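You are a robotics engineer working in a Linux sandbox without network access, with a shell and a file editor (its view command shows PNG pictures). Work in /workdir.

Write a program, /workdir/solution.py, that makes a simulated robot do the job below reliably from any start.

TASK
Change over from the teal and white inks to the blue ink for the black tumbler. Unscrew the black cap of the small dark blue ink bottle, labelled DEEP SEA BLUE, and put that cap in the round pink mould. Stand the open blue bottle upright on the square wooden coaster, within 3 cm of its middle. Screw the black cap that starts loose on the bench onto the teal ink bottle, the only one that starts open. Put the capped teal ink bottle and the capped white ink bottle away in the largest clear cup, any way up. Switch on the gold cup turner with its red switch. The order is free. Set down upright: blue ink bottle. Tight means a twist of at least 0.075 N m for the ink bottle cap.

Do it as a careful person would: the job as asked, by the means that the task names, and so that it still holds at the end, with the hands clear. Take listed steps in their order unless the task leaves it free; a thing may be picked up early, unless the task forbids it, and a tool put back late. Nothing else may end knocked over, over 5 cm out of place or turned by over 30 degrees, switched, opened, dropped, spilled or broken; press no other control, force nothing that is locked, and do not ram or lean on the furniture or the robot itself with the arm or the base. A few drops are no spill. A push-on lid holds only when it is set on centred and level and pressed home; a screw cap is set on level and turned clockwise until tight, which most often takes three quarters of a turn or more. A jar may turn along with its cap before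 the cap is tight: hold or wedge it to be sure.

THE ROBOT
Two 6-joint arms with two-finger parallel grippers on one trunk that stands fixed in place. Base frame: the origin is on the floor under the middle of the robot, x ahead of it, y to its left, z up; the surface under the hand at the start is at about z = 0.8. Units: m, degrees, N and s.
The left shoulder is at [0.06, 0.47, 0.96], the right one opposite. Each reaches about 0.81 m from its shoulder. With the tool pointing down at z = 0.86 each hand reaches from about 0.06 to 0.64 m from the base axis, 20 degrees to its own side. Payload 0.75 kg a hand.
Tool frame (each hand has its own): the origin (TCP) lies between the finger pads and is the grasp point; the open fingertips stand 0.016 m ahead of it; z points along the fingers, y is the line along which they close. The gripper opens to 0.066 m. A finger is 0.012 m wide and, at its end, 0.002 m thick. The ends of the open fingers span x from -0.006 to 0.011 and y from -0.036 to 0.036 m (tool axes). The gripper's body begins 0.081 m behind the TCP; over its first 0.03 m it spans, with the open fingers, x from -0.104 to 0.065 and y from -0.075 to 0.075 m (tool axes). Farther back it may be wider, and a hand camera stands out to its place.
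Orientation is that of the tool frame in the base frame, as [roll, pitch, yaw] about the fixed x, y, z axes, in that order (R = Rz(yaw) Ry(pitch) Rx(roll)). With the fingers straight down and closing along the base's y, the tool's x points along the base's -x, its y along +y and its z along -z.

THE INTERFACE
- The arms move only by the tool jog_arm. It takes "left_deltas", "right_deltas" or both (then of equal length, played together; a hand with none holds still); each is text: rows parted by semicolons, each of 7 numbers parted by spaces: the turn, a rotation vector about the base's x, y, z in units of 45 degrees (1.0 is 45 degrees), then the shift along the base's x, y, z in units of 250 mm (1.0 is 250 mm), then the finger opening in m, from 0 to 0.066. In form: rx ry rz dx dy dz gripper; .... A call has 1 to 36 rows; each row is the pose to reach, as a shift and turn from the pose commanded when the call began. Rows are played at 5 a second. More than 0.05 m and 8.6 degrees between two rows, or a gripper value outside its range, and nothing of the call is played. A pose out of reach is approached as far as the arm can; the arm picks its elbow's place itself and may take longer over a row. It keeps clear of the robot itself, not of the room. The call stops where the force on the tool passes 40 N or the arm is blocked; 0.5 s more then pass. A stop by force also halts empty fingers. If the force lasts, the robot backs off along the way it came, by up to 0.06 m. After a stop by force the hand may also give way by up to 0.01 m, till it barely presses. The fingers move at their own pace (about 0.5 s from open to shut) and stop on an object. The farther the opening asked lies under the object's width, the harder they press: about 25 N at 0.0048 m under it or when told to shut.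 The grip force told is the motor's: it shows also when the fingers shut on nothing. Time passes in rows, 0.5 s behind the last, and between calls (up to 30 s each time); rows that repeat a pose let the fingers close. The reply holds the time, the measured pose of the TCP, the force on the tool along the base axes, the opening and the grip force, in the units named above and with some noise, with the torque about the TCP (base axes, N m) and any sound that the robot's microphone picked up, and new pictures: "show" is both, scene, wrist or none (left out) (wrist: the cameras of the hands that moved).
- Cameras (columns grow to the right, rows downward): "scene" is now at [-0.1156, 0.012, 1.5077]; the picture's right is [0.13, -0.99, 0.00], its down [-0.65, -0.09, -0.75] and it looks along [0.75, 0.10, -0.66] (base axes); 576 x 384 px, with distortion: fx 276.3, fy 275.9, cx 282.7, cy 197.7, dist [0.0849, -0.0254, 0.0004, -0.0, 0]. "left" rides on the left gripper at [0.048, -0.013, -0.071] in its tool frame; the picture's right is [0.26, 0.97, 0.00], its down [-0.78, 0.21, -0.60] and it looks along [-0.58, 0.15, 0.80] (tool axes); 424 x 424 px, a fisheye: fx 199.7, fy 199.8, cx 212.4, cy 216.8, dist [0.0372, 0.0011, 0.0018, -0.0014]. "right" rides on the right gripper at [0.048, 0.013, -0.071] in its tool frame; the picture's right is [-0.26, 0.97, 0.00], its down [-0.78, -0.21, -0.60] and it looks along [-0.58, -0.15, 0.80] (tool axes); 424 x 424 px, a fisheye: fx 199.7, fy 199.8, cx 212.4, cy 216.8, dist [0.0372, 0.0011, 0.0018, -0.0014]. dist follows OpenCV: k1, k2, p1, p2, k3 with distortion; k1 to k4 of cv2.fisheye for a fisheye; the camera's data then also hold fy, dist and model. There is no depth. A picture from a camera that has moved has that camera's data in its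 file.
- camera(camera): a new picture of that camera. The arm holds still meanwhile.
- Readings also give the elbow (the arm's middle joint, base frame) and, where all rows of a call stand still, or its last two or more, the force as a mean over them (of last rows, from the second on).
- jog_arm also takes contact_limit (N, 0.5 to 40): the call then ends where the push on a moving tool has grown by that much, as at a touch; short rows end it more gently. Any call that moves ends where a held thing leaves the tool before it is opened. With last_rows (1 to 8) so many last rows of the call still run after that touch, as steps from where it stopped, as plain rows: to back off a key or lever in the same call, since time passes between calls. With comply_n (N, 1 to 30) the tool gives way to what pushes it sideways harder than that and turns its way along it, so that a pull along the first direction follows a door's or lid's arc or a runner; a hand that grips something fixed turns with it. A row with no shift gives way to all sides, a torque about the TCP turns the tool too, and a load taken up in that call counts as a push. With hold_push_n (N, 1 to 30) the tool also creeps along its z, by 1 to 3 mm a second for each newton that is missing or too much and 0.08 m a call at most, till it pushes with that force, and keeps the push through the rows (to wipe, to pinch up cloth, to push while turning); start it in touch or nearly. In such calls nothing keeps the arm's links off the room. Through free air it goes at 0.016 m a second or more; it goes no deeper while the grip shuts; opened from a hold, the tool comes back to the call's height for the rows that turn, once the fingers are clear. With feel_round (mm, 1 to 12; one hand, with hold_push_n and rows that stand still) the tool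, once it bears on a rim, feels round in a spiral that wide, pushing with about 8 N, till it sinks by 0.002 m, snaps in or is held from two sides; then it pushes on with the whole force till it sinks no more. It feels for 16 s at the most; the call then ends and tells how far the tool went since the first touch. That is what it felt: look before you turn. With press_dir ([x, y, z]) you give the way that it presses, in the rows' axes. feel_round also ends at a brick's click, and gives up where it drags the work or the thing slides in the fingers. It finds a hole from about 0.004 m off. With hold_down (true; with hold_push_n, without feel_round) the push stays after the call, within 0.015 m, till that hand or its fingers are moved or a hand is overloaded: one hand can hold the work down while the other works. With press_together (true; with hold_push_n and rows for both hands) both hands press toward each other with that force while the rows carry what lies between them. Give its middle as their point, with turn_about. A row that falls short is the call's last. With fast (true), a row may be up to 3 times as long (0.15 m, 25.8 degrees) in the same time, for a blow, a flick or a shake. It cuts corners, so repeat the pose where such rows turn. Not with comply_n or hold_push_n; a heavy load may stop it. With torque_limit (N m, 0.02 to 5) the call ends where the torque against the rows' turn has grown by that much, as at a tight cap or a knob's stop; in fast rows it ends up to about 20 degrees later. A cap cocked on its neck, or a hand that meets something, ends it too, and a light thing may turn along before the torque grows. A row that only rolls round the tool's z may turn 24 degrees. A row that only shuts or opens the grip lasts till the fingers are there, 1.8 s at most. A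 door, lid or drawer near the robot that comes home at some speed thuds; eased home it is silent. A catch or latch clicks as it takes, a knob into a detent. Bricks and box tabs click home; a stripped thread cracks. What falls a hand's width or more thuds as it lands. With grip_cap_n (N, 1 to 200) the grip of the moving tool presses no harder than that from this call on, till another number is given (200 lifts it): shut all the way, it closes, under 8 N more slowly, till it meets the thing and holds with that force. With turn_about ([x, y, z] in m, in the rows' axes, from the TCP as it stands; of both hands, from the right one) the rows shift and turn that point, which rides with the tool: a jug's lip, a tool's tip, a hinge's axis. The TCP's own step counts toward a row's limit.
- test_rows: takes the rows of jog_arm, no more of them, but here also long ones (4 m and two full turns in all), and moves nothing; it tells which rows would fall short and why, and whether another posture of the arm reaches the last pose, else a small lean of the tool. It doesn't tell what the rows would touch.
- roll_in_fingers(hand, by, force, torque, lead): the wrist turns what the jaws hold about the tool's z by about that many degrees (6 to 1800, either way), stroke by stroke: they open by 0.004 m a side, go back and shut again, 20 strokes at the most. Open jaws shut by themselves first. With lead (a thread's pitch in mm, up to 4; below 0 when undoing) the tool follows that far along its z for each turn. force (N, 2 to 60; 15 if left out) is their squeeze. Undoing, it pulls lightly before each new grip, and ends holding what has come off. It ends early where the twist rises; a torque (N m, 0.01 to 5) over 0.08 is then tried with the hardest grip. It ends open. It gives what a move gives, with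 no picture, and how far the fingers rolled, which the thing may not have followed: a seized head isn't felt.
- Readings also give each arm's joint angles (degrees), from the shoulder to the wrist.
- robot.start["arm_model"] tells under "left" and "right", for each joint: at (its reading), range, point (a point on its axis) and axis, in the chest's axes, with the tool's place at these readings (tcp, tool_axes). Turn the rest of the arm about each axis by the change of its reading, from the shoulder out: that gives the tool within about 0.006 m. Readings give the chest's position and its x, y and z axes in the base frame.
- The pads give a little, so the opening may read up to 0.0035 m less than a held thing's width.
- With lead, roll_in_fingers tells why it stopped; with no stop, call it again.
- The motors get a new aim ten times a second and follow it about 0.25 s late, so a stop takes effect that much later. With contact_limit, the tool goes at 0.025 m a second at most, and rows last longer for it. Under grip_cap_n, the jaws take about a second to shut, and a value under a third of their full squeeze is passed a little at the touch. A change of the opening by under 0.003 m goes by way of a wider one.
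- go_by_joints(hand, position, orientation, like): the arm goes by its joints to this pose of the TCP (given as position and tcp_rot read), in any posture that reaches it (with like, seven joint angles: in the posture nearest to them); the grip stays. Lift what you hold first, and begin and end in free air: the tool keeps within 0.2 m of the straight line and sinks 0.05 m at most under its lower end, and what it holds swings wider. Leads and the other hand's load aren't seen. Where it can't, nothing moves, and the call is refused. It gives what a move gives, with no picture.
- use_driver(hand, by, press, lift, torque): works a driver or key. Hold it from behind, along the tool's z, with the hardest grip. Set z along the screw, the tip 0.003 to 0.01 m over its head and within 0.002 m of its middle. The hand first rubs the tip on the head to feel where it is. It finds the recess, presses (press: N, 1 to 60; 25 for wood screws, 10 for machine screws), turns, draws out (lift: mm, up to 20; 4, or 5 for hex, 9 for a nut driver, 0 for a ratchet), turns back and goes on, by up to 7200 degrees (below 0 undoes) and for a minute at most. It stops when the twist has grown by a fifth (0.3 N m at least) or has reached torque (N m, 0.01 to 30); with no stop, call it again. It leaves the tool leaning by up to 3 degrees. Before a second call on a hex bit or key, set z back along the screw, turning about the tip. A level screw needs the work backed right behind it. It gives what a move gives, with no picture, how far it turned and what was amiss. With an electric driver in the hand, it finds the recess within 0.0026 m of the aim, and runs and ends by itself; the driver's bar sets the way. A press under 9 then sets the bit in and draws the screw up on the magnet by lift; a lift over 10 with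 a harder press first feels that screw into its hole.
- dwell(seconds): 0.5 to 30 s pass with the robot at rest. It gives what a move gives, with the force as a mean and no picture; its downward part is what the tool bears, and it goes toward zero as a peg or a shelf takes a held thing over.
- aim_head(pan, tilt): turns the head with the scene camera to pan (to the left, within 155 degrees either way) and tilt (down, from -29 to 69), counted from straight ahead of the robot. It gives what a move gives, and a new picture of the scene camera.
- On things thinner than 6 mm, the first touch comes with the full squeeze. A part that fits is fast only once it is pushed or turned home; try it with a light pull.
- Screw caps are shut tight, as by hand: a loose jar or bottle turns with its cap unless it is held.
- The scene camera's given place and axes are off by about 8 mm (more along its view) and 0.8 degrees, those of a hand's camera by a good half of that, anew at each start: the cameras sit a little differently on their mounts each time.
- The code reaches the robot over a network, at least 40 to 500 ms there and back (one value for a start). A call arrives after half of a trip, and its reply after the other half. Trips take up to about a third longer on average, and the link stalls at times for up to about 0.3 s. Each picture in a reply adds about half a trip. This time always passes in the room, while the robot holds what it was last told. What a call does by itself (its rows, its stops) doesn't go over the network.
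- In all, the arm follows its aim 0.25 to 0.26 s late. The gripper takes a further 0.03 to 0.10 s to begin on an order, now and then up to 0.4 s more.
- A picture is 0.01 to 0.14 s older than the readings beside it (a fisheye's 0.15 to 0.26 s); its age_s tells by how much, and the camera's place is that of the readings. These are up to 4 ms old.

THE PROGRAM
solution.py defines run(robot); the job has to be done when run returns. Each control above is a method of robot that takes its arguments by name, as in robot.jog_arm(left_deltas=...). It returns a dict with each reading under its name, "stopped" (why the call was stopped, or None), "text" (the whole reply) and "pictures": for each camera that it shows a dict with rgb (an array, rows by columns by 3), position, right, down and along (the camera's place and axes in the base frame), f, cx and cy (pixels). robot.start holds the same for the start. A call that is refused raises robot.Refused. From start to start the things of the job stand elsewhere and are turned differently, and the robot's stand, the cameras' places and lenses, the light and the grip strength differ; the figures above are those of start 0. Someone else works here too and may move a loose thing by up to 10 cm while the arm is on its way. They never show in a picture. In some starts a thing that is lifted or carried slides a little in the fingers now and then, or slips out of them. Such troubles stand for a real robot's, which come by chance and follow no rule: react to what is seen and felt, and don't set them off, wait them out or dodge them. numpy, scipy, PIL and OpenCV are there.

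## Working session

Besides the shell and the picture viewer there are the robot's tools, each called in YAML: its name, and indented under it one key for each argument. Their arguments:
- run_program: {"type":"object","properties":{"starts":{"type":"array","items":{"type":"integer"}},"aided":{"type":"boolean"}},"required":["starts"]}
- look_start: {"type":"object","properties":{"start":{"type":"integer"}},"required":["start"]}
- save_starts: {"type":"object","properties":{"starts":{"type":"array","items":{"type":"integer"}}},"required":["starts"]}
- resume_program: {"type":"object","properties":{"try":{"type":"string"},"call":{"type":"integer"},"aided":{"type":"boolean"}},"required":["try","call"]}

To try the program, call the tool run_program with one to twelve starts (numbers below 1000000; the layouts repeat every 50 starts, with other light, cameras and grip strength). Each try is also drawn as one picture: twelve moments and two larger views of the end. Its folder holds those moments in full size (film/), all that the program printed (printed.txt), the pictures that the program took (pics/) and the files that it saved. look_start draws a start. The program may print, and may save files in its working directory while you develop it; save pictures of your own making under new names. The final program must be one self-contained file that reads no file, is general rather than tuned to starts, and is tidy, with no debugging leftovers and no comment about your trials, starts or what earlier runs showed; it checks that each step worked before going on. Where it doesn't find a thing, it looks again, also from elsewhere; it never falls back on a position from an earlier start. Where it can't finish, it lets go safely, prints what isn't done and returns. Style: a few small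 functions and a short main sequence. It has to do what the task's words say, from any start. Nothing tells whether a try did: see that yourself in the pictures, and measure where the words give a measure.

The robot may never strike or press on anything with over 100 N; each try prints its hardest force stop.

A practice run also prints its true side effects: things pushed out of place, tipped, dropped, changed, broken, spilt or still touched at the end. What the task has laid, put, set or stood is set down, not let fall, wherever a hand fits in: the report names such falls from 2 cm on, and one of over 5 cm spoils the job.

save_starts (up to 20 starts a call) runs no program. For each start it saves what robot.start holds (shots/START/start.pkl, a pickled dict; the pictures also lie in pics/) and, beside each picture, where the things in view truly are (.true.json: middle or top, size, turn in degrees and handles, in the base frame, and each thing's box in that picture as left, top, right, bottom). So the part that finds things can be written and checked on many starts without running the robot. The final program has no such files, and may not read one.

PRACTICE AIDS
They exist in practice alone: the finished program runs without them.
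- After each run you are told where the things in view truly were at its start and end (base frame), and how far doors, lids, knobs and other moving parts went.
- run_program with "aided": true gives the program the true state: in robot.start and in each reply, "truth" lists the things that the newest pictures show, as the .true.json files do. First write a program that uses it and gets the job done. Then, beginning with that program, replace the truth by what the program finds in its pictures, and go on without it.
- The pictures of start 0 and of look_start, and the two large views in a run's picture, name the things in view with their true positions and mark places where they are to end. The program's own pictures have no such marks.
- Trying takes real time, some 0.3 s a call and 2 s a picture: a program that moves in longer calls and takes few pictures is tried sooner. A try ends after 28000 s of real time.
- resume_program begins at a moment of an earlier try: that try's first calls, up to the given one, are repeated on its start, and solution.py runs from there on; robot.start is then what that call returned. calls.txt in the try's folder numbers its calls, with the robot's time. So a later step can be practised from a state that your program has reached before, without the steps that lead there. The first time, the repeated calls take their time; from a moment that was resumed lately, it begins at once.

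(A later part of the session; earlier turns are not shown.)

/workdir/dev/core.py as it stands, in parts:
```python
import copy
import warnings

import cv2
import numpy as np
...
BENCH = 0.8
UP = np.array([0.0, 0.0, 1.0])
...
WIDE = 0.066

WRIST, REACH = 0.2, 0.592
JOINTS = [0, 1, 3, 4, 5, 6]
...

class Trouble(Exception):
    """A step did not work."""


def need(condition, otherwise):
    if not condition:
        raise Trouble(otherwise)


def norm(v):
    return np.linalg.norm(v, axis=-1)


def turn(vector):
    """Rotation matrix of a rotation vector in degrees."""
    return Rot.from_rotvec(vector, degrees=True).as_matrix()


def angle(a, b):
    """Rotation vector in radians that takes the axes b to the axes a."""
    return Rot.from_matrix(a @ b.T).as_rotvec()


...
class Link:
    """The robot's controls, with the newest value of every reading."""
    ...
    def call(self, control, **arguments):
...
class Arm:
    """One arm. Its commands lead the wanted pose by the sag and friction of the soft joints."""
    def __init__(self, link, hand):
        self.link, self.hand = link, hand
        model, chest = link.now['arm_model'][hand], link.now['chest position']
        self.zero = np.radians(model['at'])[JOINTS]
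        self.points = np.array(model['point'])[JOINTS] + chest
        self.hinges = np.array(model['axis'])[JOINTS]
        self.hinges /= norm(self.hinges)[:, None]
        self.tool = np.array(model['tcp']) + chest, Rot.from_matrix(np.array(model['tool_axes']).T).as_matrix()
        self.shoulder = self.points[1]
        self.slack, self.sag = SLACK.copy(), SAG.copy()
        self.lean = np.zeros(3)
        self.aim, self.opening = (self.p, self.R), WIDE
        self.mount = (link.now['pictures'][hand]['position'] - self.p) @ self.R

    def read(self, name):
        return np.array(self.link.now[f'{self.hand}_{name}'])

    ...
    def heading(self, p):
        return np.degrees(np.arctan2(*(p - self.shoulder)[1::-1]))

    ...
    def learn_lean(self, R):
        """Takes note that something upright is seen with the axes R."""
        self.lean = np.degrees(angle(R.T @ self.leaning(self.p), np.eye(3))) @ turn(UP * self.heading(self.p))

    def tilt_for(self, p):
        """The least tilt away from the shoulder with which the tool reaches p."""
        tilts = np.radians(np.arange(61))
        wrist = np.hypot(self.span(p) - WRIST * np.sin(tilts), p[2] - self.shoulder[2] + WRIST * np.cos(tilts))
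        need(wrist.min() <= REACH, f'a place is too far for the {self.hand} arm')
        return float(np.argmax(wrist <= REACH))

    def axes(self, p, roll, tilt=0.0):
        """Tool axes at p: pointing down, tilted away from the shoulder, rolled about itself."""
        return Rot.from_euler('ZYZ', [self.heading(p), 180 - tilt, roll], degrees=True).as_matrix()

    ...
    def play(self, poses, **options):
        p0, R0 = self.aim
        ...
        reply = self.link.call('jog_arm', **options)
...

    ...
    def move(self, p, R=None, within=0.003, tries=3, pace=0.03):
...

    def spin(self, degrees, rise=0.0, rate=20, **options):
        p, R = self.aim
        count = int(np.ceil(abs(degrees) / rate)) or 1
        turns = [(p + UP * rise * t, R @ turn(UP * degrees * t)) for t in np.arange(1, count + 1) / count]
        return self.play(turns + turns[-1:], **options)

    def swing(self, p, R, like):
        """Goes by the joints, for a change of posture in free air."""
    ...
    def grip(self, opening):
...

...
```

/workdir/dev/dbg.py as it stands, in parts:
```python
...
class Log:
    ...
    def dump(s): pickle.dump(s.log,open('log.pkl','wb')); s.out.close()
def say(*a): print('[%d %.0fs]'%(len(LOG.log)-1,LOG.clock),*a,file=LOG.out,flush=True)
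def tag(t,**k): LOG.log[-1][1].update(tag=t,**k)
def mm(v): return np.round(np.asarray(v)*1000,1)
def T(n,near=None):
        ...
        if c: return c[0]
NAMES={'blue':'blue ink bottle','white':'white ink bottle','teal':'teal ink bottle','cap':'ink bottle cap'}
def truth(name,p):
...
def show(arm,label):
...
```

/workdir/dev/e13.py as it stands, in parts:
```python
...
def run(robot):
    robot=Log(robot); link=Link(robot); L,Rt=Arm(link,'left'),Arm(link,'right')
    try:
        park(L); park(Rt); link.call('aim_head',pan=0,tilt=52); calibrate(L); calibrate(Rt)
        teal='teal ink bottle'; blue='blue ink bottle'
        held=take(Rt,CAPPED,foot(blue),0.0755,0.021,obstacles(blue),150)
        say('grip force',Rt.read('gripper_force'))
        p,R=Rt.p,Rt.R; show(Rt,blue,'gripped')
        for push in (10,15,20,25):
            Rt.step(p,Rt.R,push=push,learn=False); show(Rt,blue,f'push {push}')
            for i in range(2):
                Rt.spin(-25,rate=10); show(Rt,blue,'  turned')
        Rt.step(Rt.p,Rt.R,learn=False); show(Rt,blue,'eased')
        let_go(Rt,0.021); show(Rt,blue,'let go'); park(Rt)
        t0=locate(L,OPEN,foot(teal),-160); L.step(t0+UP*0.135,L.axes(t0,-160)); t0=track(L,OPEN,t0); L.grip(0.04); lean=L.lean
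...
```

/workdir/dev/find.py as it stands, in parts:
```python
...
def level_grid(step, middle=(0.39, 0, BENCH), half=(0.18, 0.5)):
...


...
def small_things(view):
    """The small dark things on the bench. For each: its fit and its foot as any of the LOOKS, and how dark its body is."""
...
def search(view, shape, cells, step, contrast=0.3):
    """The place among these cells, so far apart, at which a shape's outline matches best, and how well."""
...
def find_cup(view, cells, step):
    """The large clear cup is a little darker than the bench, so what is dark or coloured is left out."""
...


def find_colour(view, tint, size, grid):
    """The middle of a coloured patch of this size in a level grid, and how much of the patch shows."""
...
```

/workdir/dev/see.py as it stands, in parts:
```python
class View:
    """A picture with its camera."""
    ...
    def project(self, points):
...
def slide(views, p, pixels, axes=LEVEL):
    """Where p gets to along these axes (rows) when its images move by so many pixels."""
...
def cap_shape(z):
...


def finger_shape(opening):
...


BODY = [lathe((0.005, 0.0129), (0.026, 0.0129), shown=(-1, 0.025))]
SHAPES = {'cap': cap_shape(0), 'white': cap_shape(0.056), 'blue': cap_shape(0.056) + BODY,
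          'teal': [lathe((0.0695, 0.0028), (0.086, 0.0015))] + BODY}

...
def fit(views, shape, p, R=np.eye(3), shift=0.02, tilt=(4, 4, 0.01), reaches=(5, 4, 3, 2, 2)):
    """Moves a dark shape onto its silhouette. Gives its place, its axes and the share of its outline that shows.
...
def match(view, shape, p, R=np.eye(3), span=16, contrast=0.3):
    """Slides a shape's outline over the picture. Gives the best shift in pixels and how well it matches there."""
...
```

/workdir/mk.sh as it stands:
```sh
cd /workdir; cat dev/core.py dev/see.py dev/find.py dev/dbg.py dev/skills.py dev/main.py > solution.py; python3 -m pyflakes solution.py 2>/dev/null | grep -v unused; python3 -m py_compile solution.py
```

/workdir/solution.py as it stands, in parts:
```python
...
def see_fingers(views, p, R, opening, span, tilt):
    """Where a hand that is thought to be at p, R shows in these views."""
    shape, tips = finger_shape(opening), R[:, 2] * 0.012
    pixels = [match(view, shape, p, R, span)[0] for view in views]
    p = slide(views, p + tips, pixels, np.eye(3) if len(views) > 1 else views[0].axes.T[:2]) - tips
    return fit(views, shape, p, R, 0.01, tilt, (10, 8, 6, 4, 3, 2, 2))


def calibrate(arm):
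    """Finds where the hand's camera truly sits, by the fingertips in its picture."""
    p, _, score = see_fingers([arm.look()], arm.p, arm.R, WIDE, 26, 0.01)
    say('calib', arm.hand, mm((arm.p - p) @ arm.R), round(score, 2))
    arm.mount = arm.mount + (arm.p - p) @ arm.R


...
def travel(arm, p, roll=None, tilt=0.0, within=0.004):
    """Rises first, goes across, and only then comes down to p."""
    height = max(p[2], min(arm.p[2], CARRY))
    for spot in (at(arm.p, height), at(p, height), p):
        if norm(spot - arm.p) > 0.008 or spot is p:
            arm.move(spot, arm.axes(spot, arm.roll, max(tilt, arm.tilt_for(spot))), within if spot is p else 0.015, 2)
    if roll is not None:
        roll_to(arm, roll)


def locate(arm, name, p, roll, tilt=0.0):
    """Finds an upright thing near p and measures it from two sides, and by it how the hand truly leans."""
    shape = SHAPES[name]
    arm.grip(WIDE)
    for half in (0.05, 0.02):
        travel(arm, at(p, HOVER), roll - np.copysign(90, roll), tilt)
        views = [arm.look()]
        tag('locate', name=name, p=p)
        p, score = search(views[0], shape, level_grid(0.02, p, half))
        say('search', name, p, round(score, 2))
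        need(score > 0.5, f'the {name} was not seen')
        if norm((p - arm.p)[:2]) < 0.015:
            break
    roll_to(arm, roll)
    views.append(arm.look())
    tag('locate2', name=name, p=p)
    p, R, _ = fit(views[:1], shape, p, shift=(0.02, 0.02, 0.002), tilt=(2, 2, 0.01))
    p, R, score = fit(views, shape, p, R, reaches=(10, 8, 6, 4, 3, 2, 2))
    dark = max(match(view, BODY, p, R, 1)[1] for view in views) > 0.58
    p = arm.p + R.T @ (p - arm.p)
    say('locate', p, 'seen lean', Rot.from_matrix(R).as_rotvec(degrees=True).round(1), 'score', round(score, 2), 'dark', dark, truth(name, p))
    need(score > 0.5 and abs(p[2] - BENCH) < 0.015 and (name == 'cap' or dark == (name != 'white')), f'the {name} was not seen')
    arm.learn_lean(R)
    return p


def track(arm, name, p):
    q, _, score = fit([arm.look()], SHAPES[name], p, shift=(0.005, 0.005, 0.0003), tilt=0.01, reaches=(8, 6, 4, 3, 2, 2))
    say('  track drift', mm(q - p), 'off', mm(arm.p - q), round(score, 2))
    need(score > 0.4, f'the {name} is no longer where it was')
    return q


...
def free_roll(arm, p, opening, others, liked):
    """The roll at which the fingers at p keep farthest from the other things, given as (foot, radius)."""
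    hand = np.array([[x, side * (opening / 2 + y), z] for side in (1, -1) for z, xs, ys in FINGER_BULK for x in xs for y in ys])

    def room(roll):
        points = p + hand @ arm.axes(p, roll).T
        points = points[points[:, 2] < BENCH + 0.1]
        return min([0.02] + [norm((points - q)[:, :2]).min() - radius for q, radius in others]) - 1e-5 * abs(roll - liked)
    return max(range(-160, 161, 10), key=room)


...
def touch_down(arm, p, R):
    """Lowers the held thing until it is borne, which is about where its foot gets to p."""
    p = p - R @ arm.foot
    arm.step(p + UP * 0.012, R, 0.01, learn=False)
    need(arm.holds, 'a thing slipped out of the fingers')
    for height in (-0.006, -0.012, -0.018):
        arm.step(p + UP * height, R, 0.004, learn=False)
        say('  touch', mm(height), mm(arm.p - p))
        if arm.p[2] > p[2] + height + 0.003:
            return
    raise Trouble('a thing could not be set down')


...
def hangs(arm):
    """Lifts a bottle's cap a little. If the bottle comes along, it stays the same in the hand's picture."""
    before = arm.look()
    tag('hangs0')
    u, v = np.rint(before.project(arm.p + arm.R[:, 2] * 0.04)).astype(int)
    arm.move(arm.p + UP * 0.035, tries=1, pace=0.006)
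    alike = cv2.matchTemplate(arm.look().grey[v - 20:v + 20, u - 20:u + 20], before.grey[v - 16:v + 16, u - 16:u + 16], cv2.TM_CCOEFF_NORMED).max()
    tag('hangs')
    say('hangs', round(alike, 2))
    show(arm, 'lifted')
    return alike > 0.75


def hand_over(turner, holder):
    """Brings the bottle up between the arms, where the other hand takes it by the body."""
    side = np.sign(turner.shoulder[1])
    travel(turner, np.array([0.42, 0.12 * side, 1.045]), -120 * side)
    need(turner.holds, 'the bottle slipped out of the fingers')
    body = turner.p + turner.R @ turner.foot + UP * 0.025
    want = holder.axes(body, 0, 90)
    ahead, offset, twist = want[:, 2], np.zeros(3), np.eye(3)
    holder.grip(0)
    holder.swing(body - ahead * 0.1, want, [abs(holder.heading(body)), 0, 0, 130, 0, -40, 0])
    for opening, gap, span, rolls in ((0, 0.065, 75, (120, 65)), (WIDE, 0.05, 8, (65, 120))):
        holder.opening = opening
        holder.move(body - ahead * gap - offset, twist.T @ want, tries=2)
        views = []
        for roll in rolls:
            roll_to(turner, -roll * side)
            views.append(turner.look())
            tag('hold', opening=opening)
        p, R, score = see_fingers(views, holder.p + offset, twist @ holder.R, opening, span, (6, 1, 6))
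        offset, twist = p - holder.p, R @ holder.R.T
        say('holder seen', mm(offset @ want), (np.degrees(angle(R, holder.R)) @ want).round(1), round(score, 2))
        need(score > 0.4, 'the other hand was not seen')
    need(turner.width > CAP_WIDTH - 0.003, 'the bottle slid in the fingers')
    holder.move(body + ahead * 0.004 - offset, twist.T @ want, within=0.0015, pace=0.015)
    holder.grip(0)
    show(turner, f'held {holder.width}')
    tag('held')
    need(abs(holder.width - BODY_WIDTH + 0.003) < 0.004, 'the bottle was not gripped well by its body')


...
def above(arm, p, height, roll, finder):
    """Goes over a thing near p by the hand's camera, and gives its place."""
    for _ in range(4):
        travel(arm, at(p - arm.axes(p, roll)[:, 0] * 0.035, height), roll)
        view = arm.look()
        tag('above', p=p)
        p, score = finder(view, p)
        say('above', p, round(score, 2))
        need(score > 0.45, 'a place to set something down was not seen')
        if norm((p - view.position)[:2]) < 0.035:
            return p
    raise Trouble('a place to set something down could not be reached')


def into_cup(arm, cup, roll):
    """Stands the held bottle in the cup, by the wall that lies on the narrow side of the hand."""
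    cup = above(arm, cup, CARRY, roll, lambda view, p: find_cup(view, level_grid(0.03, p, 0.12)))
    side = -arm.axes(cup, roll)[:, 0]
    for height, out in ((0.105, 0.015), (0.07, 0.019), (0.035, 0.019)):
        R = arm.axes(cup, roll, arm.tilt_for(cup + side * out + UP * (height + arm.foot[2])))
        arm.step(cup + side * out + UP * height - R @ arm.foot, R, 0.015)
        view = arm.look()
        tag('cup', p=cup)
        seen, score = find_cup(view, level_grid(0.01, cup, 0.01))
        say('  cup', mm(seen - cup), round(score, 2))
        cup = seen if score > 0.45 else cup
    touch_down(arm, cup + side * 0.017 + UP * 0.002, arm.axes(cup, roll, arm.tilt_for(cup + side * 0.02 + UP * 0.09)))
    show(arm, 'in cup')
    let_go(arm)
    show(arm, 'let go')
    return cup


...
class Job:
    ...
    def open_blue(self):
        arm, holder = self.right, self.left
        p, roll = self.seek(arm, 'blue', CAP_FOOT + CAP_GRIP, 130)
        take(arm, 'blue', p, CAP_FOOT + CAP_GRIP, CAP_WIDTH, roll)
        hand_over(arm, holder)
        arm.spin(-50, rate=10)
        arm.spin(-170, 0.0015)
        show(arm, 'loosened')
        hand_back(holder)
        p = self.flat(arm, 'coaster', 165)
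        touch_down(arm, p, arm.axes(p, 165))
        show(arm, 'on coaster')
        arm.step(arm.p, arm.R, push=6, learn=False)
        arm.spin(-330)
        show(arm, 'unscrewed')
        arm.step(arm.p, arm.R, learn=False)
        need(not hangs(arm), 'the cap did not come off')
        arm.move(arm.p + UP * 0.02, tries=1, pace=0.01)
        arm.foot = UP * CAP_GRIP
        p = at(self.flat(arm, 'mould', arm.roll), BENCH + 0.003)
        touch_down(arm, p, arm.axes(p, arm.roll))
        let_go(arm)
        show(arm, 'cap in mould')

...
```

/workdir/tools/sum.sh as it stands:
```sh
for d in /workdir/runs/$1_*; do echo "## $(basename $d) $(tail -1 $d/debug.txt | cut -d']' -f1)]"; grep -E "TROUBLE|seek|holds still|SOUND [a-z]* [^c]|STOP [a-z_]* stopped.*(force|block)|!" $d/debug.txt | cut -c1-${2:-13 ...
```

```bash
cd /workdir; cp -r dev dev_ctx4 2>/dev/null; python3 - <<'E'
import re
s=open('dev/core.py').read()
s=s.replace("WRIST, REACH = 0.2, 0.592","WRIST, REACH = 0.2, 0.58")
s=s.replace('''class Trouble(Exception):
    """A step did not work."""


def need(condition, otherwise):
    if not condition:
        raise Trouble(otherwise)
''','''class Trouble(Exception):
    """A step did not work."""


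class NotSeen(Trouble):
    """A thing is not where it was looked for."""


def need(condition, otherwise, kind=Trouble):
    if not condition:
        raise kind(otherwise)
''')
s=s.replace('''    def tilt_for(self, p):
        """The least tilt away from the shoulder with which the tool reaches p."""''','''    def tilt_for(self, p, spare=0.0):
        """The least tilt away from the shoulder with which the tool reaches p."""''')
s=s.replace('''        return float(np.argmax(wrist <= REACH))''','''        return float(np.argmax(wrist <= max(REACH - spare, wrist.min())))''')
s=s.replace('''        self.aim, self.opening = (self.p, self.R), WIDE
''','''        self.aim, self.opening = (self.p, self.R), WIDE
        self.foot, self.origin = np.zeros(3), None
''')
s=s.replace('''        p, R = self.aim
        count = int(np.ceil(abs(degrees) / rate)) or 1
        turns = [(p + UP * rise * t, R @ turn(UP * degrees * t)) for t in np.arange(1, count + 1) / count]
        return self.play(turns + turns[-1:], **options)
''','''        """Turns the hand, and what it holds, about that thing's own axis."""
        (p, R), axis = self.aim, self.foot * [1, 1, 0] * self.holds
        shares = np.linspace(0, 1, int(abs(degrees) / rate) + 2)[1:]
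        turns = [(p + UP * rise * t + (R - Q) @ axis, Q) for t, Q in zip(shares, R @ turn(np.outer(shares, UP * degrees)))]
        return self.play(turns + turns[-1:], **options)
''')
s=s.replace("import warnings\n","import warnings\nfrom contextlib import suppress\n")
open('dev/core.py','w').write(s)
E
cat > dev/skills.py <<'E'


HOVER, CARRY, FAR = BENCH + 0.13, BENCH + 0.19, 0.55
CAP_FOOT, CAP_GRIP, BODY_GRIP = 0.056, 0.0185, 0.045
CAP_WIDTH, BODY_WIDTH = 0.021, 0.028
PADS = np.array([0.0025, 0, 0])
GRIPS = {'cap': (CAP_GRIP, CAP_WIDTH), 'open': (BODY_GRIP, BODY_WIDTH), 'dark': (CAP_FOOT + CAP_GRIP, CAP_WIDTH),
         'white': (CAP_FOOT + CAP_GRIP, CAP_WIDTH)}
FINGER_BULK = [(0.016, (-0.006, 0.011), (0, 0.003)), (-0.005, (-0.007, 0.014), (0, 0.009)), (-0.02, (-0.009, 0.018), (0, 0.014)),
               (-0.045, (-0.015, 0.035), (0, 0.026)), (-0.07, (-0.02, 0.04, 0.07), (-0.01, 0.03))]


def at(p, z):
    return np.array([p[0], p[1], z])


def apart(p, q):
    return norm((p - q)[..., :2])


def park(arm):
    spot = arm.shoulder + [0.24, 0, 0.16]
    if norm(arm.p - spot) > 0.04:
        arm.lean = np.zeros(3)
        arm.swing(spot, arm.axes(spot, 0), [0, -20, 0, 90, 0, 109, 0])


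def back_off(arm):
    arm.move(arm.p - arm.R[:, 2] * 0.09, within=0.02, pace=0.02)
    park(arm)


def roll_to(arm, roll):
    if abs(roll - arm.roll) > 4:
        arm.spin(roll - arm.roll)


def travel(arm, p, roll=None, tilt=0.0, within=0.004):
    """Rises first, goes across, and only then comes down to p."""
    height = max(p[2], min(arm.p[2], CARRY))
    for spot in (at(arm.p, height), at(p, height), p):
        if norm(spot - arm.p) > 0.008 or spot is p:
            arm.move(spot, arm.axes(spot, arm.roll, max(tilt, arm.tilt_for(spot))), within if spot is p else 0.015, 2)
    if roll is not None:
        roll_to(arm, roll)


def see_fingers(views, p, R, opening, span, tilt):
    """Where a hand that is thought to be at p, R shows in these views."""
    shape, tips = finger_shape(opening), R[:, 2] * 0.012
    pixels = [match(view, shape, p, R, span)[0] for view in views]
    p = slide(views, p + tips, pixels, np.eye(3) if len(views) > 1 else views[0].axes.T[:2]) - tips
    return fit(views, shape, p, R, 0.01, tilt, (10, 8, 6, 4, 3, 2, 2))


def calibrate(arm):
    """Finds where the hand's camera truly sits, by the fingertips in its picture."""
    park(arm)
    p, _, score = see_fingers([arm.look()], arm.p, arm.R, WIDE, 26, 0.01)
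    say('calib', arm.hand, mm((arm.p - p) @ arm.R), round(score, 2))
    need(score > 0.5, 'the fingertips were not seen')
    arm.mount = arm.mount + (arm.p - p) @ arm.R


def locate(arm, kind, p, roll, tilt=0.0, others=()):
    """Finds an upright thing near p and measures it from two sides, and by it how the hand truly leans."""
    shape = SHAPES[kind]
    arm.grip(WIDE)
    for half in (0.05, 0.02):
        travel(arm, at(p, HOVER), roll - np.copysign(90, roll), tilt)
        views, cells = [arm.look()], level_grid(0.02, p, half).reshape(-1, 3)
        tag('locate', name=kind, p=p)
        for q, _ in others:
            cells = cells[apart(cells, p) <= apart(cells, q) + 0.01]
        p, score = search(views[0], shape, cells, 0.02)
        say('search', kind, p, round(score, 2))
        need(score > 0.5, 'it was not seen', NotSeen)
        if apart(p, arm.p) < 0.015:
            break
    roll_to(arm, roll)
    views.append(arm.look())
    tag('locate2', name=kind, p=p)
    p, R, _ = fit(views[:1], shape, p, shift=(0.02, 0.02, 0.002), tilt=(2, 2, 0.01))
    p, R, score = fit(views, shape, p, R, reaches=(10, 8, 6, 4, 3, 2, 2))
    dark = max(match(view, BODY, p, R, 1)[1] for view in views) > 0.58
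    p = arm.p + R.T @ (p - arm.p)
    say('locate', p, 'seen lean', Rot.from_matrix(R).as_rotvec(degrees=True).round(1), 'score', round(score, 2), 'dark', dark, truth(kind, p))
    need(score > 0.5 and abs(p[2] - BENCH) < 0.015 and (kind == 'cap' or dark == (kind != 'white')), 'it was not seen', NotSeen)
    arm.learn_lean(R)
    return p


def track(arm, kind, p):
    q, _, score = fit([arm.look()], SHAPES[kind], p, shift=(0.005, 0.005, 0.0003), tilt=0.01, reaches=(8, 6, 4, 3, 2, 2))
    say('  track drift', mm(q - p), 'off', mm(arm.p + arm.R @ PADS - q), round(score, 2))
    need(score > 0.4, 'it is no longer where it was seen')
    return q


def descend(arm, kind, p, heights, roll, tilt=0.0):
    """Comes down over a thing through these heights, following it in the hand's picture."""
    R = arm.axes(p, roll, tilt)
    for i, height in enumerate([*heights, heights[-1], heights[-1]]):
        if i < len(heights) or apart(arm.p + arm.R @ PADS, p) > 0.0015:
            arm.step(p + UP * height - R @ PADS, R, 0.01)
            p = track(arm, kind, p)
    return p


def free_roll(arm, p, others, liked):
    """The roll at which the fingers at p keep farthest from the other things, given as (foot, radius)."""
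    hand = np.array([[x, side * (0.0185 + y), z] for side in (1, -1) for z, xs, ys in FINGER_BULK for x in xs for y in ys])

    def room(roll):
        points = p + hand @ arm.axes(p, roll).T
        points = points[points[:, 2] < BENCH + 0.1]
        return min([0.02] + [apart(points, q).min() - radius for q, radius in others]) - 1e-5 * abs(roll - liked)
    return max(range(-160, 161, 10), key=room)


def take(arm, kind, p, roll, tilt=0.0):
    """Grips a measured thing, and notes where its foot is in the hand and where it came from."""
    height, width = GRIPS[kind]
    arm.grip(width + 0.016)
    p = descend(arm, kind, p, height + np.array([0.035, 0.012, 0.004, 0]), roll, tilt)
    arm.foot, arm.origin = (p - arm.p) @ arm.R * [1, 0, 1], (p, roll, tilt)
    arm.grip(0)
    say('take', kind, 'roll', roll, 'width', arm.width, 'foot', mm(arm.foot), 'force', arm.read('gripper_force'))
    show(arm, 'taken')
    need(abs(arm.width - width + 0.002) < 0.004, 'it was not gripped well')


def touch_down(arm, p, roll, tilt=0.0):
    """Lowers the held thing until it is borne, which is about where its foot gets to p."""
    R = arm.axes(p, roll, tilt)
    p = p - R @ arm.foot
    arm.step(p + UP * 0.012, R, 0.01, learn=False)
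    for height in (-0.006, -0.012, -0.018):
        need(arm.holds, 'it slipped out of the fingers')
        arm.step(p + UP * height, R, 0.004, learn=False)
        say('  touch', mm(height), mm(arm.p - p))
        if arm.p[2] > p[2] + height + 0.003:
            return
    raise Trouble('it could not be set down')


def let_go(arm):
    arm.step(arm.p, arm.R, learn=False)
    arm.grip(arm.width + 0.013)
    arm.move(arm.p + UP * 0.035, within=0.01, tries=1, pace=0.01)
    travel(arm, at(arm.p, max(HOVER, arm.p[2])), within=0.02)


def put_back(arm):
    p, roll, tilt = arm.origin
    if norm(arm.p + arm.R @ arm.foot - p) > 0.01:
        travel(arm, at(p, CARRY), roll, tilt)
        touch_down(arm, p, roll, tilt)
    let_go(arm)


def stands(arm, shape, p):
    """Where a thing that was just left at p now shows."""
    q, score = search(arm.look(), shape, level_grid(0.01, p, 0.01), 0.01)
    tag('stands', p=p)
    say('stands', mm(q - p), round(score, 2))
    need(score > 0.45, 'it was not seen where it had been set down')
    return q


def hangs(arm):
    """Lifts a bottle's cap a little. If the bottle comes along, it stays the same in the hand's picture."""
    arm.step(arm.p, arm.R, learn=False)
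    before = arm.look()
    tag('hangs0')
    u, v = np.rint(before.project(arm.p + arm.R @ (PADS + UP * 0.04))).astype(int)
    arm.move(arm.p + UP * 0.035, tries=1, pace=0.006)
    alike = cv2.matchTemplate(arm.look().grey[v - 20:v + 20, u - 20:u + 20], before.grey[v - 16:v + 16, u - 16:u + 16], cv2.TM_CCOEFF_NORMED).max()
    tag('hangs')
    say('hangs', round(alike, 2))
    show(arm, 'lifted')
    return alike > 0.9


def uncap(arm, p):
    """Stands the held bottle at p and turns its loosened cap off, pressing so that the bottle stays."""
    for push in (6, 8, 10, 12):
        roll_to(arm, 165)
        touch_down(arm, p, 165)
        show(arm, 'stood')
        arm.step(arm.p, arm.R, push=push, learn=False)
        arm.spin(-330)
        show(arm, 'unscrewed')
        if not hangs(arm):
            arm.foot = arm.foot - UP * CAP_FOOT
            arm.move(arm.p + UP * 0.02, tries=1, pace=0.01)
            return
    raise Trouble('the cap did not come off')


def hand_over(turner, holder):
    """Takes the bottle that hangs in the turner's fingers by its body, with the other hand held level."""
    side = np.sign(turner.shoulder[1])
    body = turner.p + turner.R @ turner.foot + UP * 0.025
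    want = holder.axes(body, 0, 90)
    ahead, offset, twist = want[:, 2], np.zeros(3), np.eye(3)
    holder.grip(0)
    holder.swing(body - ahead * 0.1, want, [abs(holder.heading(body)), 0, 0, 130, 0, -40, 0])
    for opening, gap, span, rolls in ((0, 0.065, 75, (120, 65)), (WIDE, 0.05, 8, (65, 120))):
        holder.opening = opening
        holder.move(body - ahead * gap - offset, twist.T @ want, tries=2)
        views = []
        for roll in rolls:
            roll_to(turner, -roll * side)
            views.append(turner.look())
            tag('hold', opening=opening)
        p, R, score = see_fingers(views, holder.p + offset, twist @ holder.R, opening, span, (6, 1, 6))
        offset, twist = p - holder.p, R @ holder.R.T
        say('holder seen', mm(offset @ want), (np.degrees(angle(R, holder.R)) @ want).round(1), round(score, 2))
        need(score > 0.4, 'the other hand was not seen')
    need(turner.width > CAP_WIDTH - 0.003, 'the bottle slid in the fingers')
    holder.move(body + ahead * 0.004 - offset - want @ PADS, twist.T @ want, within=0.0015, pace=0.015)
    holder.grip(0)
    show(turner, f'held {holder.width}')
    tag('held')
    need(abs(holder.width - BODY_WIDTH + 0.003) < 0.004, 'the bottle was not gripped well by its body')


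@contextmanager
def steadied(turner, holder):
    """Brings the held bottle up between the arms, where the other hand holds it for a while."""
    side = np.sign(turner.shoulder[1])
    travel(turner, np.array([0.42, 0.12 * side, 1.045]), -120 * side)
    need(turner.holds, 'the bottle slipped out of the fingers')
    pose = turner.p, turner.R
    try:
        hand_over(turner, holder)
        yield
    finally:
        if holder.holds and turner.width < CAP_WIDTH - 0.003:
            turner.grip(0.045)
            turner.move(*pose, within=0.0015)
            turner.grip(0)
        holder.grip(WIDE)
        back_off(holder)


def above(arm, p, height, roll, finder):
    """Goes over a thing near p by the hand's camera, and gives its place."""
    for _ in range(4):
        travel(arm, at(p - arm.axes(p, roll)[:, 0] * 0.035, height), roll)
        need(arm.holds, 'it slipped out of the fingers')
        view = arm.look()
        tag('above', p=p)
        p, score = finder(view, p)
        say('above', p, round(score, 2))
        need(score > 0.5, 'the place for it was not seen')
        if apart(p, view.position) < 0.035:
            return p
    raise Trouble('the place for it could not be reached')


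def into_cup(arm, cup, roll):
    """Stands the held bottle in the cup, by the wall that lies on the narrow side of the hand."""
    cup = above(arm, cup, CARRY, roll, lambda view, p: find_cup(view, level_grid(0.03, p, 0.12), 0.03))
    side = -arm.axes(cup, roll)[:, 0]
    for height, out in ((0.105, 0.015), (0.07, 0.019), (0.035, 0.019)):
        R = arm.axes(cup, roll, arm.tilt_for(cup + side * out + UP * (height + arm.foot[2])))
        arm.step(cup + side * out + UP * height - R @ arm.foot, R, 0.015)
        seen, score = find_cup(arm.look(), level_grid(0.01, cup, 0.01), 0.01)
        tag('cup', p=cup)
        say('  cup', mm(seen - cup), round(score, 2))
        need(score > 0.5 or height < 0.1, 'the cup is no longer where it was seen')
        cup = seen if score > 0.5 else cup
    foot = cup + side * 0.017 + UP * 0.002
    touch_down(arm, foot, roll, arm.tilt_for(foot + UP * 0.09))
    show(arm, 'in cup')
    let_go(arm)
    show(arm, 'let go')
    need(apart(stands(arm, SHAPES['white'], foot), cup) < 0.04, 'it is not in the cup')
E
sed -i 's/from contextlib import suppress/from contextlib import contextmanager, suppress/' dev/core.py
python3 - <<'E'
s=open('/workdir/dev/see.py').read()
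s=s.replace("""'blue': cap_shape(0.056) + BODY,
          'teal':""","""'dark': cap_shape(0.056) + BODY,
          'open':""")
open('/workdir/dev/see.py','w').write(s)
s=open('/workdir/dev/dbg.py').read()
s=s.replace("'blue':'blue ink bottle'","'dark':'blue ink bottle'").replace("'teal':'teal ink bottle'","'open':'teal ink bottle'")
open('/workdir/dev/dbg.py','w').write(s)
E
cat > dev/main.py <<'E'


FLAT = {'mould': (pink, 0.1, 0.81), 'coaster': (wood, 0.11, 0.812)}
RADII = {'mould': 0.05, 'coaster': 0.05, 'cup': 0.042}


class Job:
    """The job's steps, and what is known of the bench."""

    def __init__(self, robot):
        self.link = Link(robot)
        self.left, self.right = self.arms = Arm(self.link, 'left'), Arm(self.link, 'right')

    def clear_hands(self):
        for arm in self.arms:
            if arm.holds:
                put_back(arm)
            if arm.p[2] < CARRY:
                travel(arm, at(arm.p, CARRY), within=0.03)
            park(arm)

    def survey(self, pan):
        view = self.view = View(self.link.call('aim_head', pan=pan, tilt=52)['pictures']['scene'])
        tag('survey')
        self.place = {name: find_colour(view, tint, size, level_grid(0.004, (0.39, 0, z)))[0] for name, (tint, size, z) in FLAT.items()}
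        cells = level_grid(0.04)
        self.place['cup'] = find_cup(view, cells[self.left.span(cells) < 0.61], 0.04)[0]
        self.things = small_things(view)

    def likely(self, kind):
        """The places on the open bench where such a thing may stand, the likeliest first."""
        look, dark = {'cap': (0, 0), 'white': (1, -1), 'dark': (1, 1), 'open': (2, 0)}[kind]
        ranked = sorted(self.things, key=lambda thing: -thing[0][look] / max(*thing[0], 15) - dark * np.clip(thing[2], 0.15, 0.45) / 2)
        feet = [feet[look] for _, feet, _ in ranked]
        return [p for p in feet if all(apart(p, q) > RADII[name] - 0.005 for name, q in self.place.items())]

    def others(self, p):
        """The feet and radii of the things that were seen, save the one at p."""
        things = [(feet[np.argmax(fits)], 0.014) for fits, feet, _ in self.things if min(apart(p, q) for q in feet) > 0.015]
        return things + [(q, RADII[name]) for name, q in self.place.items()]

    def relay(self, arm, kind, p, others):
        """Brings a thing to a free spot where this arm's hand can stand upright over it."""
        near = arm if arm.span(p) < 0.59 else min(self.arms, key=lambda arm: arm.span(p))
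        tilt = near.tilt_for(p + UP * (GRIPS[kind][0] + 0.015))
        seed, p = p, locate(near, kind, p, 0, tilt, others)
        others = [(q + p - seed, radius) for q, radius in others]
        take(near, kind, p, 0, tilt)
        spots = [q for q in level_grid(0.01, (0.37, 0, p[2]), (0.13, 0.3)).reshape(-1, 3) if arm.span(q) < FAR - 0.025 and near.span(q) < 0.57]
        spot = min(spots, key=lambda q: norm(q - p) + 10 * sum(max(0, r + 0.055 - apart(q, o)) for o, r in others))
        clear = all(apart(np.linspace(p, spot, 30), o).min() > r + 0.025 for o, r in others)
        say('relay', near.hand, tilt, p, spot, clear)
        travel(near, at(spot, near.p[2] + (0.015 if clear else 0.11)), tilt=tilt)
        touch_down(near, spot, 0, tilt)
        let_go(near)
        show(near, 'relayed')
        if near is not arm:
            park(near)
        return spot, others

    def seek(self, arm, kind, liked, gripped=True):
        """Finds a thing with the hand's camera. Gives its foot and a roll that is free for gripping it."""
        for p in self.likely(kind)[:2]:
            others = self.others(p)
            with suppress(NotSeen):
                for _ in range(2):
                    if arm.span(p) > FAR:
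                        p, others = self.relay(arm, kind, p, others)
                    roll = free_roll(arm, p + UP * GRIPS[kind][0], others, liked) if gripped else liked
                    p = locate(arm, kind, p, roll, others=others)
                    if arm.span(p) < FAR + 0.015:
                        return p, roll
            say('seek failed', kind, p)
        raise Trouble('it was not found')

    def hold(self, arm, kind, liked):
        if not arm.holds:
            take(arm, kind, *self.seek(arm, kind, liked))

    def over(self, arm, name, roll):
        tint, size, z = FLAT[name]
        return above(arm, at(self.place[name], z), BENCH + 0.17, roll, lambda view, p: find_colour(view, tint, size, level_grid(0.003, p, 0.2)))

    def put_white_in_cup(self):
        self.hold(self.left, 'white', 90)
        into_cup(self.left, self.place['cup'], 90)

    def loosen_blue_cap(self):
        arm = self.right
        self.hold(arm, 'dark', 130)
        with steadied(arm, self.left):
            arm.spin(-50, rate=10)
            arm.spin(-220, 0.002)
            show(arm, 'loosened')
            need(abs(arm.read('moment')[2]) < 0.15, 'the fingers only slid round the cap')

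    def open_blue_on_coaster(self):
        arm = self.right
        self.hold(arm, 'dark', 130)
        coaster = self.over(arm, 'coaster', 165)
        uncap(arm, coaster)
        need(apart(stands(arm, SHAPES['open'], coaster), coaster) < 0.025, 'the bottle is off the middle of the coaster')

    def put_blue_cap_in_mould(self):
        arm = self.right
        self.hold(arm, 'cap', 0)
        roll = np.clip(arm.roll, -160, 160)
        mould = at(self.over(arm, 'mould', roll), BENCH + 0.003)
        touch_down(arm, mould, roll)
        let_go(arm)
        show(arm, 'cap in mould')
        stands(arm, SHAPES['cap'], mould)

    def put_cap_on_teal(self):
        arm = self.left
        p, _ = self.seek(arm, 'open', -160, gripped=False)
        p = descend(arm, 'open', p, [0.135], -160)
        arm.grip(0.04)
        lean, drift = arm.lean, descend(arm, 'open', p, (0.11, 0.092), -160) - p
        self.things.append(([0, 0, 1], [p] * 3, 0))
        self.hold(arm, 'cap', -160)
        travel(arm, at(arm.p, HOVER))
        arm.lean = lean
        travel(arm, p + UP * 0.145, -160)
        p = descend(arm, 'open', p, [0.135], -160) + drift
        need(arm.width > CAP_WIDTH - 0.003, 'the cap slid in the fingers')
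        R = arm.axes(p, -160)
        for height in (0.092, 0.076):
            arm.step(p + UP * height - R @ arm.foot, R, 0.005)
        arm.step(p + UP * (CAP_FOOT + 0.003) - R @ arm.foot, R, 0.004, push=7, learn=False)
        show(arm, f'pushed {mm(arm.p + arm.R @ arm.foot - p)}')
        need((arm.p + arm.R @ arm.foot - p)[2] < CAP_FOOT + 0.009, 'the cap caught on the neck')
        arm.spin(320, -0.003)
        show(arm, f'spun {mm(arm.p + arm.R @ arm.foot - p)}')
        gap = (arm.p + arm.R @ arm.foot - p)[2] - CAP_FOOT
        need(hangs(arm), 'the thread did not take')
        arm.foot = arm.foot + UP * CAP_FOOT
        if gap > 0.006:
            uncap(arm, p)
            raise Trouble('the cap sat askew')
        arm.origin = p, 0, 0

    def tighten_teal_cap(self):
        arm = self.left
        self.hold(arm, 'dark', -130)
        with steadied(arm, self.right):
            stopped = arm.spin(270, rate=8, torque_limit=0.13)['stopped']
            show(arm, 'tight')
            need('torque' in (stopped or '') and arm.width > CAP_WIDTH - 0.003, 'the cap did not get tight')

    def put_teal_in_cup(self):
        self.hold(self.left, 'dark', -90)
        into_cup(self.left, self.place['cup'], -90)

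    def switch_on(self):
        arm = self.left
        p, score = find_colour(self.view, red, 0.02, level_grid(0.002, (0.67, 0.2, 0.945), (0.1, 0.25)))
        say('switch', p, round(score, 2))
        arm.grip(WIDE)
        for height in (0.07, 0.03, 0.015):
            need(score > 0.4, 'the switch was not seen')
            tilt = max(25, arm.tilt_for(p + UP * 0.02, spare=0.02))
            R = arm.axes(p, 170, tilt)
            travel(arm, p + UP * height - R[:, 2] * 0.016, 170, tilt)
            p, score = find_colour(arm.look(), red, 0.02, level_grid(0.0005, p, 0.06))
            tag('switch', p=p)
            say('switch', p, round(score, 2), tilt)
        arm.grip(0)
        self.link.now['heard'] = ''
        for out in (0.012, 0.015, 0.009):
            tip = p + [out, 0, 0] - R[:, 2] * 0.016
            if 'click' not in self.link.now['heard']:
                arm.move(tip + UP * 0.012, R, tries=2, pace=0.01)
                arm.step(tip - UP * 0.003, R, 0.005, push=5, learn=False)
                say('  press', mm(arm.p - tip))
                arm.step(tip + UP * 0.015, R, 0.01, learn=False)
        clicked = 'click' in self.link.now['heard']
        back_off(arm)
        need(clicked, 'the switch did not click')

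    def attempt(self, step):
        """Tries a step, and after a trouble frees the hands and looks again from another angle."""
        for pan in (0, 15, -15, 5):
            try:
                say('=====', step.__name__)
                if pan or not any(arm.holds for arm in self.arms):
                    self.clear_hands()
                    self.survey(pan)
                step()
                return True
            except Trouble as trouble:
                print(f'{step.__name__}: {trouble}')
                say('TROUBLE', trouble)
                for arm in self.arms:
                    show(arm, 'then')
                    tag('trouble')
                self.link.call('camera', camera='scene')
                tag('trouble')
        return False


def run(robot):
    robot = Log(robot)
    job = Job(robot)
    try:
        for arm in job.arms:
            calibrate(arm)
        for steps in ([job.put_white_in_cup], [job.loosen_blue_cap, job.open_blue_on_coaster, job.put_blue_cap_in_mould],
                      [job.put_cap_on_teal, job.tighten_teal_cap, job.put_teal_in_cup], [job.switch_on]):
            while steps and job.attempt(steps[0]):
                steps.pop(0)
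            for step in steps:
                print('not done:', step.__name__.replace('_', ' '))
                say('NOT DONE!', step.__name__)
            job.clear_hands()
        job.survey(0)
    except Trouble as trouble:
        print('stopped:', trouble)
        say('GAVE UP!', trouble)
    finally:
        robot.dump()
E
sh mk.sh
```

```text
(no output)
```

```bash
cd /workdir; python3 - <<'E'
def sub(f,*pairs):
    s=open(f).read()
    for a,b in pairs:
        assert s.count(a)==1,(a,s.count(a))
        s=s.replace(a,b)
    open(f,'w').write(s)
sub('dev/skills.py',
("def locate(arm, kind, p, roll, tilt=0.0, others=()):","def locate(arm, kind, p, roll, tilt, keep_out):"),
("        for q, _ in others:\n","        for q, _ in keep_out:\n"),
(" - offset - want @ PADS,"," - offset,"),
('''    """Where a thing that was just left at p now shows."""
    q, score = search(arm.look(), shape, level_grid(0.01, p, 0.01), 0.01)
    tag('stands', p=p)
    say('stands', mm(q - p), round(score, 2))
    need(score > 0.45, 'it was not seen where it had been set down')
    return q
''','''    """Whether a thing that was just left at p shows there, upright."""
    q, score = search(arm.look(), SHAPES[kind], level_grid(0.01, p, 0.01), 0.01)
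    tag('stands', p=p)
    say('stands', mm(q - p), round(score, 2))
    return score > 0.45
'''),
("def stands(arm, shape, p):","def stands(arm, kind, p):"),
('''        seen, score = find_cup(arm.look(), level_grid(0.01, cup, 0.01), 0.01)
        tag('cup', p=cup)
        say('  cup', mm(seen - cup), round(score, 2))
        need(score > 0.5 or height < 0.1, 'the cup is no longer where it was seen')
        cup = seen if score > 0.5 else cup
''','''        cup = track_cup(arm, cup)
'''),
('''    need(apart(stands(arm, SHAPES['white'], foot), cup) < 0.04, 'it is not in the cup')
''','''    track_cup(arm, cup)
'''),
('''def into_cup(''','''def track_cup(arm, cup):
    seen, score = find_cup(arm.look(), level_grid(0.01, cup, 0.01), 0.01)
    tag('cup', p=cup)
    say('  cup', mm(seen - cup), round(score, 2))
    need(score > 0.45, 'the cup is no longer where it was seen')
    return seen


def into_cup('''),
)
sub('dev/main.py',
("        self.things = small_things(view)\n","        self.things, self.keep_out = small_things(view), [(p, RADII[name]) for name, p in self.place.items()]\n"),
("all(apart(p, q) > RADII[name] - 0.005 for name, q in self.place.items())","all(apart(p, q) > radius - 0.005 for q, radius in self.keep_out)"),
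('''        things = [(feet[np.argmax(fits)], 0.014) for fits, feet, _ in self.things if min(apart(p, q) for q in feet) > 0.015]
        return things + [(q, RADII[name]) for name, q in self.place.items()]
''','''        return self.keep_out + [(feet[np.argmax(fits)], 0.014) for fits, feet, _ in self.things if apart(feet, p).min() > 0.015]
'''),
("locate(near, kind, p, 0, tilt, others)","locate(near, kind, p, 0, tilt, self.keep_out)"),
("locate(arm, kind, p, roll, others=others)","locate(arm, kind, p, roll, 0, self.keep_out)"),
('''        tint, size, z = FLAT[name]
        return above(arm, at(self.place[name], z), BENCH + 0.17, roll, lambda view, p: find_colour(view, tint, size, level_grid(0.003, p, 0.2)))
''','''        """Brings the held thing down to just over the middle of the coaster or mould, and gives that middle."""
        tint, size, z = FLAT[name]

        def finder(view, p):
            return find_colour(view, tint, size, level_grid(0.003, p, 0.2))
        p = above(arm, at(self.place[name], z), BENCH + 0.17, roll, finder)
        travel(arm, p + UP * (0.03 + arm.foot[2]))
        seen, score = finder(arm.look(), p)
        tag('over', p=p)
        say('  over', mm(seen - p), round(score, 2))
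        need(score > 0.4 and apart(seen, p) < 0.02, f'the {name} is no longer where it was seen')
        return p
'''),
('''        self.hold(arm, 'dark', 130)
        coaster = self.over(arm, 'coaster', 165)
        uncap(arm, coaster)
        need(apart(stands(arm, SHAPES['open'], coaster), coaster) < 0.025, 'the bottle is off the middle of the coaster')
''','''        self.loose_cap = [(p, 0.04) for p in self.likely('cap')[:1]]
        self.hold(arm, 'dark', 130)
        coaster = self.over(arm, 'coaster', 165)
        uncap(arm, coaster)
        if not stands(arm, 'open', coaster):
            print('not done: the open blue bottle is not seen upright on the middle of the coaster')
            say('NOT STANDING!')
'''),
('''        self.hold(arm, 'cap', 0)
''','''        self.keep_out += self.loose_cap
        self.hold(arm, 'cap', 0)
'''),
("        stands(arm, SHAPES['cap'], mould)\n","        need(stands(arm, 'cap', mould), 'the cap is not seen in the mould')\n"),
('''    def switch_on(self):
        arm = self.left
        p, score = find_colour(self.view, red, 0.02, level_grid(0.002, (0.67, 0.2, 0.945), (0.1, 0.25)))
        say('switch', p, round(score, 2))
        arm.grip(WIDE)
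        for height in (0.07, 0.03, 0.015):
            need(score > 0.4, 'the switch was not seen')
            tilt = max(25, arm.tilt_for(p + UP * 0.02, spare=0.02))
            R = arm.axes(p, 170, tilt)
            travel(arm, p + UP * height - R[:, 2] * 0.016, 170, tilt)
            p, score = find_colour(arm.look(), red, 0.02, level_grid(0.0005, p, 0.06))
            tag('switch', p=p)
            say('switch', p, round(score, 2), tilt)
        arm.grip(0)
        self.link.now['heard'] = ''
        for out in (0.012, 0.015, 0.009):
            tip = p + [out, 0, 0] - R[:, 2] * 0.016
            if 'click' not in self.link.now['heard']:
                arm.move(tip + UP * 0.012, R, tries=2, pace=0.01)
                arm.step(tip - UP * 0.003, R, 0.005, push=5, learn=False)
                say('  press', mm(arm.p - tip))
                arm.step(tip + UP * 0.015, R, 0.01, learn=False)
        clicked = 'click' in self.link.now['heard']
        back_off(arm)
        need(clicked, 'the switch did not click')
''','''    def switch_on(self):
        p, score = find_colour(self.view, red, 0.02, level_grid(0.002, (0.67, 0.2, 0.945), (0.1, 0.25)))
        say('switch', p, round(score, 2))
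        need(score > 0.4, 'the switch was not seen')
        try:
            rock(self.left, p)
        finally:
            back_off(self.left)
'''),
)
open('dev/skills.py','a').write('''

def rock(arm, p):
    """Presses the far end of the red rocker near p, the one marked ON, with the shut fingertips."""
    arm.grip(WIDE)
    for height in (0.07, 0.03, 0.015):
        tilt = max(25, arm.tilt_for(p + UP * 0.02, spare=0.02))
        R = arm.axes(p, 170, tilt)
        travel(arm, p + UP * height - R[:, 2] * 0.016, 170, tilt)
        p, score = find_colour(arm.look(), red, 0.02, level_grid(0.0005, p, 0.06))
        tag('switch', p=p)
        say('switch', p, round(score, 2), tilt)
        need(score > 0.4, 'the switch was not seen')
    arm.grip(0)
    arm.link.now['heard'] = ''
    for out in (0.012, 0.015, 0.009):
        tip = p + [out, 0, 0] - R[:, 2] * 0.016
        arm.move(tip + UP * 0.012, R, tries=2, pace=0.01)
        arm.step(tip - UP * 0.003, R, 0.005, push=5, learn=False)
        say('  press', mm(arm.p - tip))
        arm.step(tip + UP * 0.015, R, 0.01, learn=False)
        if 'click' in arm.link.now['heard']:
            return
    raise Trouble('the switch did not click')
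''')
open('tools/sub.py','w').write('''def sub(f,*pairs):
    f='/workdir/dev/'+f; s=open(f).read()
    for a,b in pairs:
        assert s.count(a)==1,(a,s.count(a))
        s=s.replace(a,b)
    open(f,'w').write(s)
''')
E
sed -i 's/grep -E "TROUBLE|seek|holds still/grep -E "TROUBLE|seek|relay |holds still/' tools/sum.sh
sh mk.sh; python3 -c "
import solution"
```

```text
(no output)
```

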